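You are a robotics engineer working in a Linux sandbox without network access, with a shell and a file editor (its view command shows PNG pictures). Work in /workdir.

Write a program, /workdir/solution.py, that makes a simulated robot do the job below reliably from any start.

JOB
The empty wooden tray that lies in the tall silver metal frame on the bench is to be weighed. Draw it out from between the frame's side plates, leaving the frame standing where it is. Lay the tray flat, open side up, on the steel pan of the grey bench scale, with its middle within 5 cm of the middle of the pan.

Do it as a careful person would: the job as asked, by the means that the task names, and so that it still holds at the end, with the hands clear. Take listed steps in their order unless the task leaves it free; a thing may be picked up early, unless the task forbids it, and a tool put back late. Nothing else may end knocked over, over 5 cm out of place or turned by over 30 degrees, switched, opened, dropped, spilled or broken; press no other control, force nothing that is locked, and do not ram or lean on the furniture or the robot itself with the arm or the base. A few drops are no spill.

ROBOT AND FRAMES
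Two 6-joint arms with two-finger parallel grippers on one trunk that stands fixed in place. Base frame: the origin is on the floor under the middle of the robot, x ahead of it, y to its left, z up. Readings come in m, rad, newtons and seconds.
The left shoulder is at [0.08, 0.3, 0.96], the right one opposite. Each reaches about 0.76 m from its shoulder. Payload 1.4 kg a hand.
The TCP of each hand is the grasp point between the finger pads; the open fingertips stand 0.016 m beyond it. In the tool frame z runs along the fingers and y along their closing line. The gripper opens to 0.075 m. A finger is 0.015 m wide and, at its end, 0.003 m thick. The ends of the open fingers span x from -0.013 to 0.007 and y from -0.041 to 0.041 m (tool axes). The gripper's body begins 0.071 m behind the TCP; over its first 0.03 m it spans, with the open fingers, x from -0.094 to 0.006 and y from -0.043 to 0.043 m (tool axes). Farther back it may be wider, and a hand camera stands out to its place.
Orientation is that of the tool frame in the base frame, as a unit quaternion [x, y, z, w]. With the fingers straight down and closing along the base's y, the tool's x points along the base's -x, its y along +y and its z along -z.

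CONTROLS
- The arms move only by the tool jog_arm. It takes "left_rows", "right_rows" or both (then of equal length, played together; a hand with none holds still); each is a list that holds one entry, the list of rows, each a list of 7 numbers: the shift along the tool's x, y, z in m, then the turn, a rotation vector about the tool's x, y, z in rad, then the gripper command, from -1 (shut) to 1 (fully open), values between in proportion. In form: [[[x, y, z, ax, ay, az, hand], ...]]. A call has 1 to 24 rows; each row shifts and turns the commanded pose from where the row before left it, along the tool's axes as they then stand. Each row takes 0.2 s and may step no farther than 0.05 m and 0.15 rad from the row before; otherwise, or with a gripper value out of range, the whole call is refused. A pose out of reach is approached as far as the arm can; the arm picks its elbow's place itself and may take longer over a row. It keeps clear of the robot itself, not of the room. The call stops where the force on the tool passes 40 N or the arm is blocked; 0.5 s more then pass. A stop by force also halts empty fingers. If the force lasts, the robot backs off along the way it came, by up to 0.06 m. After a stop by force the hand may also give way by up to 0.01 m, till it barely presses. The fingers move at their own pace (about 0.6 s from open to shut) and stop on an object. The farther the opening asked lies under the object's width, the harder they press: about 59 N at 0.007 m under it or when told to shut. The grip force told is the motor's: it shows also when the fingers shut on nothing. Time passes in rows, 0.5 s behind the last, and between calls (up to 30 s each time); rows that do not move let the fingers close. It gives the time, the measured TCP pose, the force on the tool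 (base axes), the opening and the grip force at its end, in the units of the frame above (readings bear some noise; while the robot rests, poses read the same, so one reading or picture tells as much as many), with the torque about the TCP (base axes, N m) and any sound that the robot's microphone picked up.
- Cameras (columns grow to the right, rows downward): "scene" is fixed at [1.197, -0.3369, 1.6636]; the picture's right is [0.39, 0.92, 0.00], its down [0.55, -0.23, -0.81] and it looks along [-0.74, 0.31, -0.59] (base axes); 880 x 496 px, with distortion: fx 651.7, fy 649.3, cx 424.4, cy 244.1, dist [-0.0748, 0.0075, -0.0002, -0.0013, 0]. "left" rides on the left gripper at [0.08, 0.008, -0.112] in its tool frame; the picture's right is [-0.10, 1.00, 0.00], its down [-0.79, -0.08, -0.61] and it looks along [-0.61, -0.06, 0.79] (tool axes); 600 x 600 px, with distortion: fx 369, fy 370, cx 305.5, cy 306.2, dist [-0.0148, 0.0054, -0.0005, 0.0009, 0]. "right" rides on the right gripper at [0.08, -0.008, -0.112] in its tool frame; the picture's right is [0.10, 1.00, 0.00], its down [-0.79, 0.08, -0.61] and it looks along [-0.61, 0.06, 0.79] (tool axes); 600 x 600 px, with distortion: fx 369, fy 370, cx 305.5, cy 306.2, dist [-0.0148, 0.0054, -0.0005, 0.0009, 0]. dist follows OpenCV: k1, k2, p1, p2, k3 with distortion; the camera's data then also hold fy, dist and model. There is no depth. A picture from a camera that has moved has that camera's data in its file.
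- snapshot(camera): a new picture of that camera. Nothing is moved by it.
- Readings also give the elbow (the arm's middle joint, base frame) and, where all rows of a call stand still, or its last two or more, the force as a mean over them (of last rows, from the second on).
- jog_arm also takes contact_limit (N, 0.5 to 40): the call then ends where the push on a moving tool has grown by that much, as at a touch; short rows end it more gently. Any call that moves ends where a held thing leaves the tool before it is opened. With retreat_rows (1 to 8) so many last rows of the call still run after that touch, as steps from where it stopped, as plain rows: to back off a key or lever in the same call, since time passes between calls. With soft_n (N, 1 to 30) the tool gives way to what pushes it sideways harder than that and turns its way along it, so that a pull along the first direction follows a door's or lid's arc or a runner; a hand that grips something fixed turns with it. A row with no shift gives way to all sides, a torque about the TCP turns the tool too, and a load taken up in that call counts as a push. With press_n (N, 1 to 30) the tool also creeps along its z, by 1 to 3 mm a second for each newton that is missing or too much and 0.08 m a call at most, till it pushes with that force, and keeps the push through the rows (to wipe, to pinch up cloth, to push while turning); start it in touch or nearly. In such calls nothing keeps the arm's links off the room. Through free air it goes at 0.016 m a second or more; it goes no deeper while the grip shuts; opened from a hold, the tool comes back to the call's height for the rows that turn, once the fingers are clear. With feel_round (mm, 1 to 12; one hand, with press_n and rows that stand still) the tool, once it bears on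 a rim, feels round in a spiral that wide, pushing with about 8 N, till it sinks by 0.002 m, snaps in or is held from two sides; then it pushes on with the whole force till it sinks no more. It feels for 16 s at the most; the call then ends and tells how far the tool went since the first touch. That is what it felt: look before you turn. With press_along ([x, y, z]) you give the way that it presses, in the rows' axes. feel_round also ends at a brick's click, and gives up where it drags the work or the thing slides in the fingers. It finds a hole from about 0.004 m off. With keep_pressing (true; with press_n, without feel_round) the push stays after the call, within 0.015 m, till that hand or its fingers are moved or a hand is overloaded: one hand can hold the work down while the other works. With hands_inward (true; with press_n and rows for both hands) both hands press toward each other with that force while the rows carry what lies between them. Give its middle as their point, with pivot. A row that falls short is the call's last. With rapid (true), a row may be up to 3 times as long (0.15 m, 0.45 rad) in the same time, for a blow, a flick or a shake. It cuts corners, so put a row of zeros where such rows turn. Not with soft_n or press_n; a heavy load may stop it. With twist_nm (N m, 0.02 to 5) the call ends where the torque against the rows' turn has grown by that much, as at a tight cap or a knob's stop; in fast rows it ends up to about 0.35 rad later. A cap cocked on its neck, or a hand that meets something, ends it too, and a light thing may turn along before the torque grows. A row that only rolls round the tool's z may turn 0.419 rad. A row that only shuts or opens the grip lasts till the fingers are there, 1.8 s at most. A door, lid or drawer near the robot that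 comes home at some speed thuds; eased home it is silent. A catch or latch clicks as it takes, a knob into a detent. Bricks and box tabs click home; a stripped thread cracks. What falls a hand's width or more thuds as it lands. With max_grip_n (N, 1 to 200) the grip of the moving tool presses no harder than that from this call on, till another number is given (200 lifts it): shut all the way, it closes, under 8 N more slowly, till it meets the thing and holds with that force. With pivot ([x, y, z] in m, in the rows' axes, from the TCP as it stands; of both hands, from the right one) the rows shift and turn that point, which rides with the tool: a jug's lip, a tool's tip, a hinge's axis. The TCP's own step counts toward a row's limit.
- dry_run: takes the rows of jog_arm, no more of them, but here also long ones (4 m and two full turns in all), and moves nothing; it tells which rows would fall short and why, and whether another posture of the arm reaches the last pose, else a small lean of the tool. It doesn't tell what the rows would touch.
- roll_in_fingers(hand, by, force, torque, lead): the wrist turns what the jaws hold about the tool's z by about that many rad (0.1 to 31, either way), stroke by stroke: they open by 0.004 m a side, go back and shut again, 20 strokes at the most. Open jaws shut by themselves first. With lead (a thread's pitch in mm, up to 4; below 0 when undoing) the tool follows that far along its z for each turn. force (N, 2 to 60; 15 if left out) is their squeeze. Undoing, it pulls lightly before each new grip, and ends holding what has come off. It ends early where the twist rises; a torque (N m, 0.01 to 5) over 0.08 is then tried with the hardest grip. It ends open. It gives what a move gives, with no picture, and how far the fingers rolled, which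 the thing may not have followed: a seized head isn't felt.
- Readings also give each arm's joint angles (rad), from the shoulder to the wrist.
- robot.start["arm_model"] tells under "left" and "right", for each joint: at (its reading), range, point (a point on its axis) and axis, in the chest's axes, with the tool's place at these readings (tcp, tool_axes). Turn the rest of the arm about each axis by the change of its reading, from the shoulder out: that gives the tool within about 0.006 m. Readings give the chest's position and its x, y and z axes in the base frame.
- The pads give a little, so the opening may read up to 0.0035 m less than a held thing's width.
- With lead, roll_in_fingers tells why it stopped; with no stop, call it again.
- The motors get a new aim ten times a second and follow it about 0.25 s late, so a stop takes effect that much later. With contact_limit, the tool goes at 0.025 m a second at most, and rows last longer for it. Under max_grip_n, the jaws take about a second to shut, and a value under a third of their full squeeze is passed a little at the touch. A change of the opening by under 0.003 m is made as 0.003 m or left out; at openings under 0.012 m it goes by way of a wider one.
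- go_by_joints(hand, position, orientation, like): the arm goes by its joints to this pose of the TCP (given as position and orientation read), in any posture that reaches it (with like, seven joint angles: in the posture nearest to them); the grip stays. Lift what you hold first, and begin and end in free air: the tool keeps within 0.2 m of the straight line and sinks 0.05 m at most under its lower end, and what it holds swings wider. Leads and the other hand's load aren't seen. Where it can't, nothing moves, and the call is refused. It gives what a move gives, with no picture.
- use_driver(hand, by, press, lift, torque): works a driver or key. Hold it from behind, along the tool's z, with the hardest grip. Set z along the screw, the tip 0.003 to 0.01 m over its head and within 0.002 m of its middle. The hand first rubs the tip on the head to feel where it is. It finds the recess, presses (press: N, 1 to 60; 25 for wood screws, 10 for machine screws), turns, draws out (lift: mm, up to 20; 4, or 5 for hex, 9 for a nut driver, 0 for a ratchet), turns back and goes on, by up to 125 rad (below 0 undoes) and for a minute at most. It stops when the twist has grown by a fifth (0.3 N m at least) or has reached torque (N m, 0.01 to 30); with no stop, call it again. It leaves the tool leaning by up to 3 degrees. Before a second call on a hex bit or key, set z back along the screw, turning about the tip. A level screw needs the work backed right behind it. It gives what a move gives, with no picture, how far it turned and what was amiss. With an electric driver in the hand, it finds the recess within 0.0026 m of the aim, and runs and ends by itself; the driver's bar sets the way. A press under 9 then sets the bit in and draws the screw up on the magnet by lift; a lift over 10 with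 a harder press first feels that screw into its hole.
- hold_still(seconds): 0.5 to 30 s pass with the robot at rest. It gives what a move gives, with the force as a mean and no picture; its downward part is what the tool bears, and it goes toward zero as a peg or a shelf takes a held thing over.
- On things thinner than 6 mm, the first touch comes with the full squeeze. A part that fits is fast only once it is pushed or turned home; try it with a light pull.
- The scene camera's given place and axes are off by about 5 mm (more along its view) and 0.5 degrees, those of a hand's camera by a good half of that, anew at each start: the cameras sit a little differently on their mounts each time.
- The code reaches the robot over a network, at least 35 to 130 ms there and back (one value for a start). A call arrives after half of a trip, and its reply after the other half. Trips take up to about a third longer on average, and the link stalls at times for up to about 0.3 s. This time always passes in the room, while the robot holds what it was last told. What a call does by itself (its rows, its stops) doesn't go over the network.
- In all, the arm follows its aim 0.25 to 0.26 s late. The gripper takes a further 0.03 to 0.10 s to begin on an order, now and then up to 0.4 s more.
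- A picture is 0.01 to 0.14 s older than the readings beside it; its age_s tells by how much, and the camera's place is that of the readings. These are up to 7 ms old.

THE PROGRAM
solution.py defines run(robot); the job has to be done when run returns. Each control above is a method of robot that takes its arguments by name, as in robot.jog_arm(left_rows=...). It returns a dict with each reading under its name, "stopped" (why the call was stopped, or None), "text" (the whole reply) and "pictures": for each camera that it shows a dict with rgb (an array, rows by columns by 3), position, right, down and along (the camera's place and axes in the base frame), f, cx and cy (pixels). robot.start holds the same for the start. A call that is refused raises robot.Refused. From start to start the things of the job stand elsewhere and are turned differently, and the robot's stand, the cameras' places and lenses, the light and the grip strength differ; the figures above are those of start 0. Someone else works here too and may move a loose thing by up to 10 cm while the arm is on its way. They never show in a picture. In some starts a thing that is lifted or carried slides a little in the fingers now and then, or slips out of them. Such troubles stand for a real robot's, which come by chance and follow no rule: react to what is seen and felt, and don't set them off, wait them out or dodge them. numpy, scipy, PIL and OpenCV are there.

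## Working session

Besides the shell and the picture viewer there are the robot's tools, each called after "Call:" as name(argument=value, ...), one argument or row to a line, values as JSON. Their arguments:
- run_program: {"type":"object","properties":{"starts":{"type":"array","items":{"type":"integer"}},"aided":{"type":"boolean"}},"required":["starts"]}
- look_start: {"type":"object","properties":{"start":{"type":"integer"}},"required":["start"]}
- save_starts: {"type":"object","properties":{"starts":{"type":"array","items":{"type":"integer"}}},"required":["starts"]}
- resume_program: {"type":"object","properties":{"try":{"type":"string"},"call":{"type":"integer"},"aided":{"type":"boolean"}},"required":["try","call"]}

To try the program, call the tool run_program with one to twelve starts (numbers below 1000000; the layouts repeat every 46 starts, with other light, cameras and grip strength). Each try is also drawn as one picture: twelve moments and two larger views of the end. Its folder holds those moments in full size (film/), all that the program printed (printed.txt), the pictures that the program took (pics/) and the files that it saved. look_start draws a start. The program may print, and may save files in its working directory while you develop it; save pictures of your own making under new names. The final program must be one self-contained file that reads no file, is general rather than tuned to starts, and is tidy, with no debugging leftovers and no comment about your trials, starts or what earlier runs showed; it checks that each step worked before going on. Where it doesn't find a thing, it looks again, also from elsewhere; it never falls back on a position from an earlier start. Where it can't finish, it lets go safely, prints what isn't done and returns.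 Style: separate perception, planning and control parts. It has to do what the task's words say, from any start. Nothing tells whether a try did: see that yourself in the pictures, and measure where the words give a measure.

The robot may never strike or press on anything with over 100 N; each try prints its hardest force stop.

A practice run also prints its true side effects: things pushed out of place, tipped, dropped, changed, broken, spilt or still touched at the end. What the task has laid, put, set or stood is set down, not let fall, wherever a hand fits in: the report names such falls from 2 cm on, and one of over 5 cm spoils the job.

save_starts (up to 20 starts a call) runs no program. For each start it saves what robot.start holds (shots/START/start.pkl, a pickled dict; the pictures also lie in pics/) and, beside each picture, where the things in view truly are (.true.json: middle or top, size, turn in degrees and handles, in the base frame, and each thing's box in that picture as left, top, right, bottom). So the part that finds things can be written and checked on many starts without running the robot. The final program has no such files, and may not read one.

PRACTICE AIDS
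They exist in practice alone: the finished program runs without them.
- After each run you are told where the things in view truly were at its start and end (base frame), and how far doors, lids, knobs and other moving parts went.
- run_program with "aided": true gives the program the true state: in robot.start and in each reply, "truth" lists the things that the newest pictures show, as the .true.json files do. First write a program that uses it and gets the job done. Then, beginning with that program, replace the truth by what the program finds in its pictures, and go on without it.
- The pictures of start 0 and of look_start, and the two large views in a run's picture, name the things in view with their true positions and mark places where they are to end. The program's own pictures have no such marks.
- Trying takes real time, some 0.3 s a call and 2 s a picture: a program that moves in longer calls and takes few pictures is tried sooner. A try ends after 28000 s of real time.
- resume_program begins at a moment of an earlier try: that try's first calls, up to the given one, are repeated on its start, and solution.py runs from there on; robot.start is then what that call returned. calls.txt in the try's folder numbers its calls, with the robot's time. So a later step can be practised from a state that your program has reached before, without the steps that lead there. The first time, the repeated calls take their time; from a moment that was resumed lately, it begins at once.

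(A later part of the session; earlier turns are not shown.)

Call:
run_program(
  starts=[47,48,49,50,51,52,59,61,71,76],
)

```text
start 47: the program ran to its end; ended at 191 s after 83 calls; force stops 0; side effects: none; picture: runs/026_start47/film.png
truly, at the start (base frame, m): empty wooden tray middle [0.63, -0.241, 0.897], turned -90.0 degrees; bench scale pan top [0.69, 0.089, 0.985], turned -90.0 degrees; right bench drawer middle [0.499, -0.45, 0.752], slid to 0.0 (shut 0.0, open 0.36); left bench drawer middle [0.499, 0.45, 0.752], slid to 0.0 (shut 0.0, open 0.36); metal frame middle [0.63, -0.241, 1.045], turned -90.0 degrees; bench scale middle [0.67, 0.089, 1.06], turned -90.0 degrees
truly, at the end (base frame, m): empty wooden tray middle [0.668, 0.069, 0.998], turned -71.0 degrees; bench scale pan top [0.69, 0.089, 0.985], turned -90.0 degrees; right bench drawer middle [0.499, -0.45, 0.752], slid to 0.0 (shut 0.0, open 0.36)
truly, parts that move: right bench drawer slides from 0 (shut) to 360 (open) mm: 0 at the start, 0 to 0 on the way, 0 at the end; left bench drawer slides from 0 (shut) to 360 (open) mm: 0 at the start, 0 to 0 on the way, 0 at the end
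Done: the tray lies on the pan.

start 48: the program ran to its end; ended at 187 s after 86 calls; force stops 0; side effects: none; picture: runs/026_start48/film.png
truly, at the start (base frame, m): empty wooden tray middle [0.518, -0.03, 0.897], turned -90.0 degrees; bench scale pan top [0.574, 0.3, 0.98], turned -90.0 degrees; bench scale tare button middle [0.382, 0.24, 0.932], slid to -0.0 (shut 0.0, open 0.002); brass cartridge middle [0.58, -0.31, 0.893], turned 3.0 degrees; bench scale middle [0.551, 0.3, 1.054], turned -90.0 degrees; right bench drawer middle [0.549, -0.2, 0.752], slid to 0.0 (shut 0.0, open 0.36); brass cartridge middle [0.602, -0.31, 0.893], turned 3.0 degrees; brass cartridge middle [0.623, -0.31, 0.893], turned 3.0 degrees; brass cartridge middle [0.645, -0.31, 0.893], turned 3.0 degrees; brass cartridge middle [0.602, -0.51, 0.893], turned 3.0 degrees; brass cartridge middle [0.58, -0.51, 0.893], turned 3.0 degrees; brass cartridge middle [0.666, -0.31, 0.893], turned 3.0 degrees; part-filled wooden tray middle [0.688, -0.31, 0.893], turned -90.0 degrees; brass cartridge middle [0.645, -0.51, 0.893], turned 3.0 degrees; brass cartridge middle [0.623, -0.51, 0.893], turned 3.0 degrees; brass cartridge middle [0.71, -0.31, 0.893], turned 3.0 degrees
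truly, at the end (base frame, m): empty wooden tray middle [0.566, 0.316, 0.993], turned -90.0 degrees; bench scale pan top [0.574, 0.3, 0.98], turned -90.0 degrees; bench scale tare button middle [0.382, 0.24, 0.932], slid to -0.0 (shut 0.0, open 0.002); brass cartridge middle [0.58, -0.51, 0.893], turned 3.0 degrees; brass cartridge middle [0.602, -0.51, 0.893], turned 3.0 degrees; brass cartridge middle [0.623, -0.51, 0.893], turned 3.0 degrees; brass cartridge middle [0.58, -0.31, 0.893], turned 3.0 degrees; bench scale middle [0.551, 0.3, 1.054], turned -90.0 degrees; brass cartridge middle [0.645, -0.51, 0.893], turned 3.0 degrees
truly, parts that move: bench scale tare button slides from 0 (shut) to 2 (open) mm: -0 at the start, -0 to -0 on the way, -0 at the end; right bench drawer slides from 0 (shut) to 360 (open) mm: 0 at the start, 0 to 0 on the way, 0 at the end; left bench drawer slides from 0 (shut) to 360 (open) mm: 0 at the start, 0 to 0 on the way, 0 at the end
Done: the tray lies on the pan.

start 49: the program ran to its end; ended at 193 s after 88 calls; force stops 0; side effects: none; picture: runs/026_start49/film.png
truly, at the start (base frame, m): empty wooden tray middle [0.481, 0.02, 0.897], turned -90.0 degrees; bench scale pan top [0.541, 0.35, 0.985], turned -90.0 degrees; bench scale tare button middle [0.347, 0.29, 0.944], slid to -0.0 (shut 0.0, open 0.002); brass cartridge middle [0.543, -0.26, 0.893], turned 3.0 degrees; brass cartridge middle [0.565, -0.26, 0.893], turned 3.0 degrees; right bench drawer middle [0.499, -0.15, 0.752], slid to 0.0 (shut 0.0, open 0.36); brass cartridge middle [0.586, -0.26, 0.893], turned 3.0 degrees; brass cartridge middle [0.565, -0.46, 0.893], turned 3.0 degrees; brass cartridge middle [0.543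, -0.46, 0.893], turned 3.0 degrees; brass cartridge middle [0.608, -0.26, 0.893], turned 3.0 degrees; brass cartridge middle [0.629, -0.26, 0.893], turned 3.0 degrees; bench scale middle [0.521, 0.35, 1.06], turned -90.0 degrees; brass cartridge middle [0.586, -0.46, 0.893], turned 3.0 degrees; brass cartridge middle [0.608, -0.46, 0.893], turned 3.0 degrees; part-filled wooden tray middle [0.651, -0.26, 0.893], turned -90.0 degrees; brass cartridge middle [0.629, -0.46, 0.893], turned 3.0 degrees
truly, at the end (base frame, m): empty wooden tray middle [0.547, 0.345, 0.998], turned -90.0 degrees; bench scale pan top [0.541, 0.35, 0.985], turned -90.0 degrees; brass cartridge middle [0.543, -0.46, 0.893], turned 3.0 degrees; bench scale middle [0.521, 0.35, 1.06], turned -90.0 degrees; brass cartridge middle [0.565, -0.46, 0.893], turned 3.0 degrees; brass cartridge middle [0.586, -0.46, 0.893], turned 3.0 degrees; brass cartridge middle [0.608, -0.46, 0.893], turned 3.0 degrees; brass cartridge middle [0.629, -0.46, 0.893], turned 3.0 degrees; brass cartridge middle [0.543, -0.26, 0.893], turned 3.0 degrees
truly, parts that move: bench scale tare button slides from 0 (shut) to 2 (open) mm: -0 at the start, -0 to -0 on the way, -0 at the end; right bench drawer slides from 0 (shut) to 360 (open) mm: 0 at the start, 0 to 0 on the way, 0 at the end
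Done: the tray lies on the pan.

start 50: the program ran to its end; ended at 194 s after 89 calls; force stops 0; side effects: none; picture: runs/026_start50/film.png
truly, at the start (base frame, m): empty wooden tray middle [0.517, 0.07, 0.897], turned -90.0 degrees; bench scale pan top [0.573, 0.4, 0.98], turned -90.0 degrees; brass cartridge middle [0.579, -0.21, 0.893], turned 3.0 degrees; brass cartridge middle [0.579, -0.41, 0.893], turned 3.0 degrees; brass cartridge middle [0.601, -0.41, 0.893], turned 3.0 degrees; brass cartridge middle [0.601, -0.21, 0.893], turned 3.0 degrees; brass cartridge middle [0.622, -0.21, 0.893], turned 3.0 degrees; brass cartridge middle [0.622, -0.41, 0.893], turned 3.0 degrees; right bench drawer middle [0.549, -0.1, 0.752], slid to 0.0 (shut 0.0, open 0.36); brass cartridge middle [0.644, -0.41, 0.893], turned 3.0 degrees; brass cartridge middle [0.644, -0.21, 0.893], turned 3.0 degrees; bench scale middle [0.55, 0.4, 1.054], turned -90.0 degrees; brass cartridge middle [0.665, -0.21, 0.893], turned 3.0 degrees; brass cartridge middle [0.665, -0.41, 0.893], turned 3.0 degrees; part-filled wooden tray middle [0.687, -0.21, 0.893], turned -90.0 degrees; full wooden tray middle [0.687, -0.41, 0.893], turned -90.0 degrees
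truly, at the end (base frame, m): empty wooden tray middle [0.572, 0.39, 0.993], turned -78.0 degrees; bench scale pan top [0.573, 0.4, 0.98], turned -90.0 degrees; bench scale middle [0.55, 0.4, 1.054], turned -90.0 degrees; brass cartridge middle [0.579, -0.41, 0.893], turned 3.0 degrees; brass cartridge middle [0.601, -0.41, 0.893], turned 3.0 degrees; brass cartridge middle [0.622, -0.41, 0.893], turned 3.0 degrees; brass cartridge middle [0.644, -0.41, 0.893], turned 3.0 degrees
truly, parts that move: right bench drawer slides from 0 (shut) to 360 (open) mm: 0 at the start, 0 to 0 on the way, 0 at the end; bench scale tare button slides from 0 (shut) to 2 (open) mm: -0 at the start, -0 to -0 on the way, -0 at the end
Done: the tray lies on the pan.

start 51: the program ran to its end; ended at 151 s after 66 calls; force stops 0; side effects: none; picture: runs/026_start51/film.png
truly, at the start (base frame, m): empty wooden tray middle [0.58, -0.275, 0.897], turned -90.0 degrees; bench scale pan top [0.64, 0.055, 0.985], turned -90.0 degrees; left bench drawer middle [0.449, 0.4, 0.752], slid to 0.0 (shut 0.0, open 0.36); bench scale tare button middle [0.446, -0.005, 0.944], slid to -0.0 (shut 0.0, open 0.002); right bench drawer middle [0.449, -0.5, 0.752], slid to 0.0 (shut 0.0, open 0.36); metal frame middle [0.58, -0.275, 1.045], turned -90.0 degrees; bench scale middle [0.62, 0.055, 1.06], turned -90.0 degrees; brass cartridge middle [0.642, -0.555, 0.893], turned 3.0 degrees
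truly, at the end (base frame, m): empty wooden tray middle [0.651, 0.062, 0.998], turned -38.0 degrees; bench scale pan top [0.64, 0.055, 0.985], turned -90.0 degrees; right bench drawer middle [0.449, -0.5, 0.752], slid to 0.0 (shut 0.0, open 0.36); left bench drawer middle [0.449, 0.4, 0.752], slid to 0.0 (shut 0.0, open 0.36); metal frame middle [0.58, -0.275, 1.045], turned -90.0 degrees; brass cartridge middle [0.642, -0.555, 0.893], turned 3.0 degrees
truly, parts that move: left bench drawer slides from 0 (shut) to 360 (open) mm: 0 at the start, 0 to 0 on the way, 0 at the end; bench scale tare button slides from 0 (shut) to 2 (open) mm: -0 at the start, -0 to -0 on the way, -0 at the end; right bench drawer slides from 0 (shut) to 360 (open) mm: 0 at the start, 0 to 0 on the way, 0 at the end
Done: the tray lies on the pan.

start 52: the program ran to its end; ended at 186 s after 86 calls; force stops 0; side effects: none; picture: runs/026_start52/film.png
truly, at the start (base frame, m): empty wooden tray middle [0.498, 0.02, 0.897], turned -90.0 degrees; bench scale pan top [0.558, 0.35, 0.985], turned -90.0 degrees; bench scale tare button middle [0.364, 0.29, 0.944], slid to -0.0 (shut 0.0, open 0.002); right bench drawer middle [0.499, -0.15, 0.752], slid to 0.0 (shut 0.0, open 0.36); brass cartridge middle [0.603, -0.26, 0.893], turned 3.0 degrees; brass cartridge middle [0.582, -0.46, 0.893], turned 3.0 degrees; brass cartridge middle [0.625, -0.26, 0.893], turned 3.0 degrees; brass cartridge middle [0.646, -0.26, 0.893], turned 3.0 degrees; brass cartridge middle [0.603, -0.46, 0.893], turned 3.0 degrees; bench scale middle [0.538, 0.35, 1.06], turned -90.0 degrees; brass cartridge middle [0.625, -0.46, 0.893], turned 3.0 degrees; part-filled wooden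 tray middle [0.668, -0.26, 0.893], turned -90.0 degrees; brass cartridge middle [0.646, -0.46, 0.893], turned 3.0 degrees; brass cartridge middle [0.69, -0.26, 0.893], turned 3.0 degrees; brass cartridge middle [0.668, -0.46, 0.893], turned 3.0 degrees; full wooden tray middle [0.668, -0.46, 0.893], turned -90.0 degrees
truly, at the end (base frame, m): empty wooden tray middle [0.552, 0.355, 0.998], turned -90.0 degrees; bench scale pan top [0.558, 0.35, 0.985], turned -90.0 degrees; bench scale tare button middle [0.364, 0.29, 0.944], slid to -0.0 (shut 0.0, open 0.002); brass cartridge middle [0.56, -0.46, 0.893], turned 3.0 degrees; bench scale middle [0.538, 0.35, 1.06], turned -90.0 degrees; brass cartridge middle [0.582, -0.46, 0.893], turned 3.0 degrees; brass cartridge middle [0.603, -0.46, 0.893], turned 3.0 degrees; brass cartridge middle [0.625, -0.46, 0.893], turned 3.0 degrees; brass cartridge middle [0.646, -0.46, 0.893], turned 3.0 degrees
truly, parts that move: bench scale tare button slides from 0 (shut) to 2 (open) mm: -0 at the start, -0 to -0 on the way, -0 at the end; right bench drawer slides from 0 (shut) to 360 (open) mm: 0 at the start, 0 to 0 on the way, 0 at the end
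Done: the tray lies on the pan.

start 59: the program ran to its end; ended at 208 s after 94 calls; force stops 0; side effects: none; picture: runs/026_start59/film.png
truly, at the start (base frame, m): empty wooden tray middle [0.518, 0.02, 0.897], turned -90.0 degrees; bench scale pan top [0.578, 0.35, 0.985], turned -90.0 degrees; bench scale tare button middle [0.384, 0.29, 0.944], slid to -0.0 (shut 0.0, open 0.002); brass cartridge middle [0.58, -0.26, 0.893], turned 3.0 degrees; right bench drawer middle [0.499, -0.15, 0.752], slid to 0.0 (shut 0.0, open 0.36); brass cartridge middle [0.602, -0.26, 0.893], turned 3.0 degrees; brass cartridge middle [0.623, -0.26, 0.893], turned 3.0 degrees; brass cartridge middle [0.58, -0.46, 0.893], turned 3.0 degrees; brass cartridge middle [0.602, -0.46, 0.893], turned 3.0 degrees; brass cartridge middle [0.645, -0.26, 0.893], turned 3.0 degrees; brass cartridge middle [0.666, -0.26, 0.893], turned 3.0 degrees; brass cartridge middle [0.623, -0.46, 0.893], turned 3.0 degrees; brass cartridge middle [0.645, -0.46, 0.893], turned 3.0 degrees; bench scale middle [0.558, 0.35, 1.06], turned -90.0 degrees; part-filled wooden tray middle [0.688, -0.26, 0.893], turned -90.0 degrees; brass cartridge middle [0.666, -0.46, 0.893], turned 3.0 degrees
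truly, at the end (base frame, m): empty wooden tray middle [0.58, 0.348, 0.998], turned -89.0 degrees; bench scale pan top [0.578, 0.35, 0.985], turned -90.0 degrees; bench scale tare button middle [0.384, 0.29, 0.944], slid to -0.0 (shut 0.0, open 0.002); brass cartridge middle [0.58, -0.46, 0.893], turned 3.0 degrees; bench scale middle [0.558, 0.35, 1.06], turned -90.0 degrees; brass cartridge middle [0.602, -0.46, 0.893], turned 3.0 degrees; brass cartridge middle [0.623, -0.46, 0.893], turned 3.0 degrees
truly, parts that move: bench scale tare button slides from 0 (shut) to 2 (open) mm: -0 at the start, -0 to -0 on the way, -0 at the end; right bench drawer slides from 0 (shut) to 360 (open) mm: 0 at the start, 0 to 0 on the way, 0 at the end; left bench drawer slides from 0 (shut) to 360 (open) mm: 0 at the start, 0 to 0 on the way, 0 at the end
Done: the tray lies on the pan.

start 61: the program ran to its end; ended at 210 s after 104 calls; force stops 0; side effects: none; picture: runs/026_start61/film.png
truly, at the start (base frame, m): empty wooden tray middle [0.605, -0.18, 0.897], turned -90.0 degrees; bench scale pan top [0.665, 0.15, 0.985], turned -90.0 degrees; right bench drawer middle [0.599, -0.35, 0.752], slid to 0.0 (shut 0.0, open 0.36); brass cartridge middle [0.667, -0.46, 0.893], turned 3.0 degrees; brass cartridge middle [0.689, -0.46, 0.893], turned 3.0 degrees; metal frame middle [0.605, -0.18, 1.045], turned -90.0 degrees; brass cartridge middle [0.71, -0.46, 0.893], turned 3.0 degrees; brass cartridge middle [0.732, -0.46, 0.893], turned 3.0 degrees; bench scale middle [0.645, 0.15, 1.06], turned -90.0 degrees; brass cartridge middle [0.753, -0.46, 0.893], turned 3.0 degrees; left bench drawer middle [0.599, 0.55, 0.752], slid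 to 0.0 (shut 0.0, open 0.36); part-filled wooden tray middle [0.775, -0.46, 0.893], turned -90.0 degrees; brass cartridge middle [0.797, -0.46, 0.893], turned 3.0 degrees; brass cartridge middle [0.689, -0.66, 0.893], turned 3.0 degrees
truly, at the end (base frame, m): empty wooden tray middle [0.656, 0.147, 0.998], turned -70.0 degrees; bench scale pan top [0.665, 0.15, 0.985], turned -90.0 degrees
truly, parts that move: right bench drawer slides from 0 (shut) to 360 (open) mm: 0 at the start, 0 to 0 on the way, 0 at the end; left bench drawer slides from 0 (shut) to 360 (open) mm: 0 at the start, 0 to 0 on the way, 0 at the end; bench scale tare button slides from 0 (shut) to 2 (open) mm: -0 at the start, -0 to -0 on the way, -0 at the end
Done: the tray lies on the pan.

start 71: the program ran to its end; ended at 183 s after 85 calls; force stops 0; side effects: none; picture: runs/026_start71/film.png
truly, at the start (base frame, m): empty wooden tray middle [0.508, 0.07, 0.897], turned -90.0 degrees; bench scale pan top [0.564, 0.4, 0.979], turned -90.0 degrees; brass cartridge middle [0.57, -0.21, 0.893], turned 3.0 degrees; brass cartridge middle [0.57, -0.41, 0.893], turned 3.0 degrees; brass cartridge middle [0.592, -0.41, 0.893], turned 3.0 degrees; brass cartridge middle [0.592, -0.21, 0.893], turned 3.0 degrees; brass cartridge middle [0.613, -0.21, 0.893], turned 3.0 degrees; brass cartridge middle [0.613, -0.41, 0.893], turned 3.0 degrees; brass cartridge middle [0.635, -0.41, 0.893], turned 3.0 degrees; right bench drawer middle [0.549, -0.1, 0.752], slid to 0.0 (shut 0.0, open 0.36); bench scale middle [0.541, 0.4, 1.054], turned -90.0 degrees; brass cartridge middle [0.635, -0.21, 0.893], turned 3.0 degrees; brass cartridge middle [0.656, -0.21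, 0.893], turned 3.0 degrees; brass cartridge middle [0.656, -0.41, 0.893], turned 3.0 degrees; part-filled wooden tray middle [0.678, -0.21, 0.893], turned -90.0 degrees; brass cartridge middle [0.678, -0.41, 0.893], turned 3.0 degrees
truly, at the end (base frame, m): empty wooden tray middle [0.56, 0.39, 0.993], turned -80.0 degrees; bench scale pan top [0.564, 0.4, 0.979], turned -90.0 degrees; bench scale tare button middle [0.372, 0.34, 0.931], slid to -0.0 (shut 0.0, open 0.002); bench scale middle [0.541, 0.4, 1.054], turned -90.0 degrees; brass cartridge middle [0.57, -0.41, 0.893], turned 3.0 degrees; brass cartridge middle [0.592, -0.41, 0.893], turned 3.0 degrees; brass cartridge middle [0.613, -0.41, 0.893], turned 3.0 degrees; brass cartridge middle [0.635, -0.41, 0.893], turned 3.0 degrees; brass cartridge middle [0.656, -0.41, 0.893], turned 3.0 degrees
truly, parts that move: right bench drawer slides from 0 (shut) to 360 (open) mm: 0 at the start, 0 to 0 on the way, 0 at the end; bench scale tare button slides from 0 (shut) to 2 (open) mm: -0 at the start, -0 to -0 on the way, -0 at the end; left bench drawer slides from 0 (shut) to 360 (open) mm: 0 at the start, 0 to 0 on the way, 0 at the end
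Done: the tray lies on the pan.

start 76: the program ran to its end; ended at 151 s after 57 calls; force stops 0; side effects: none; picture: runs/026_start76/film.png
truly, at the start (base frame, m): empty wooden tray middle [0.467, -0.23, 0.897], turned -90.0 degrees; bench scale pan top [0.527, 0.1, 0.985], turned -90.0 degrees; bench scale tare button middle [0.333, 0.04, 0.944], slid to -0.0 (shut 0.0, open 0.002); bench scale middle [0.507, 0.1, 1.06], turned -90.0 degrees; brass cartridge middle [0.529, -0.51, 0.893], turned 3.0 degrees; metal frame middle [0.467, -0.23, 1.045], turned -90.0 degrees; brass cartridge middle [0.551, -0.51, 0.893], turned 3.0 degrees; right bench drawer middle [0.449, -0.4, 0.752], slid to 0.0 (shut 0.0, open 0.36); brass cartridge middle [0.572, -0.51, 0.893], turned 3.0 degrees; left bench drawer middle [0.449, 0.5, 0.752], slid to 0.0 (shut 0.0, open 0.36); brass cartridge middle [0.594, -0.51, 0.893], turned 3.0 degrees; brass cartridge middle [0.615, -0.51, 0.893], turned 3.0 degrees; brass cartridge middle [0.551, -0.71, 0.893], turned 3.0 degrees; brass cartridge middle [0.529, -0.71, 0.893], turned 3.0 degrees; part-filled wooden tray middle [0.637, -0.51, 0.893], turned -90.0 degrees; brass cartridge middle [0.594, -0.71, 0.893], turned 3.0 degrees
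truly, at the end (base frame, m): empty wooden tray middle [0.52, 0.098, 0.998], turned -71.0 degrees; bench scale pan top [0.527, 0.1, 0.985], turned -90.0 degrees; brass cartridge middle [0.529, -0.51, 0.893], turned 3.0 degrees; brass cartridge middle [0.551, -0.51, 0.893], turned 3.0 degrees; brass cartridge middle [0.572, -0.51, 0.893], turned 3.0 degrees; left bench drawer middle [0.449, 0.5, 0.752], slid to 0.0 (shut 0.0, open 0.36); metal frame middle [0.467, -0.23, 1.045], turned -90.0 degrees; brass cartridge middle [0.551, -0.71, 0.893], turned 3.0 degrees; brass cartridge middle [0.529, -0.71, 0.893], turned 3.0 degrees; brass cartridge middle [0.594, -0.51, 0.893], turned 3.0 degrees; right bench drawer middle [0.449, -0.4, 0.752], slid to 0.0 (shut 0.0, open 0.36); brass cartridge middle [0.615, -0.51, 0.893], turned 3.0 degrees; brass cartridge middle [0.572, -0.71, 0.893], turned 3.0 degrees; brass cartridge middle [0.594, -0.71, 0.893], turned 3.0 degrees; part-filled wooden tray middle [0.637, -0.51, 0.893], turned -90.0 degrees; brass cartridge middle [0.659, -0.51, 0.893], turned 3.0 degrees
truly, parts that move: bench scale tare button slides from 0 (shut) to 2 (open) mm: -0 at the start, -0 to -0 on the way, -0 at the end; right bench drawer slides from 0 (shut) to 360 (open) mm: 0 at the start, 0 to 0 on the way, 0 at the end; left bench drawer slides from 0 (shut) to 360 (open) mm: 0 at the start, 0 to 0 on the way, 0 at the end
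Done: the tray lies on the pan.
```

```bash
cd /workdir/dev; ls; ls parts; wc -l parts/*.py; cat mk.sh; cat lg.sh; ls /workdir /workdir/runs | tail -40
```

```text
a.jpg
b.jpg
bound.pkl
cal.py
cf.txt
cs.txt
dbg.py
e1.py
e2.py
e3.py
e4.py
expbase.py
fault.py
lg.sh
lib.py
mk.sh
mm.py
mont.py
o1.txt
o2.txt
o3.txt
o4.txt
o5.txt
o6.txt
parts
parts_v1
parts_v2
parts_v3
reach.py
rp.py
sh2.py
sheet.py
sheet0.jpg
sheet12.jpg
sheet18.jpg
sheet24.jpg
sheet30.jpg
sheet6.jpg
t1.py
t10.py
t11.py
t12.py
t12s.py
t13.py
t14.py
t2.py
t3.py
t4.py
t5.py
t6.py
t7.py
t8.py
t9.py
tab.py
vis.py
x1.py
x2.py
a_geom.py
b_perc.py
c_plan.py
d_ctrl.py
e_job.py
  190 parts/a_geom.py
  468 parts/b_perc.py
  450 parts/c_plan.py
  175 parts/d_ctrl.py
  324 parts/e_job.py
 1607 total
#!/bin/bash
cd /workdir/dev
if [ "$1" = final ]; then cat parts/*.py | grep -v '# DEBUG$' > ../solution.py; else cat parts/*.py fault.py dbg.py > ../solution.py; fi
python3 -m py_compile ../solution.py && wc -l ../solution.py
#!/bin/bash
# lg.sh RUN from-pattern count : compact log
grep -v "tray fit\|^route\|^option" /workdir/runs/$1/dbg.txt | sed -E 's/ F \[[^]]*\]//g; s/ t=[0-9.]+//; s/out of reach, approached as far as the arm can//' | awk -v p="$2" '$0~p{f=1} f' | head -${3:-80} | cut -c1-${4:-170}
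013_start26
013_start3
013_start4
013_start5
013_start6
013_start7
013_start8
014_start5
015_start2
015_start4
016_start23
017_start15
018_start2
019_start0
019_start1
019_start10
019_start11
019_start15
019_start19
019_start32
019_start4
019_start8
019_start9
023_start15
024_start0
025_start12
025_start18
025_start20
025_start23
025_start7
026_start47
026_start48
026_start49
026_start50
026_start51
026_start52
026_start59
026_start61
026_start71
026_start76
```

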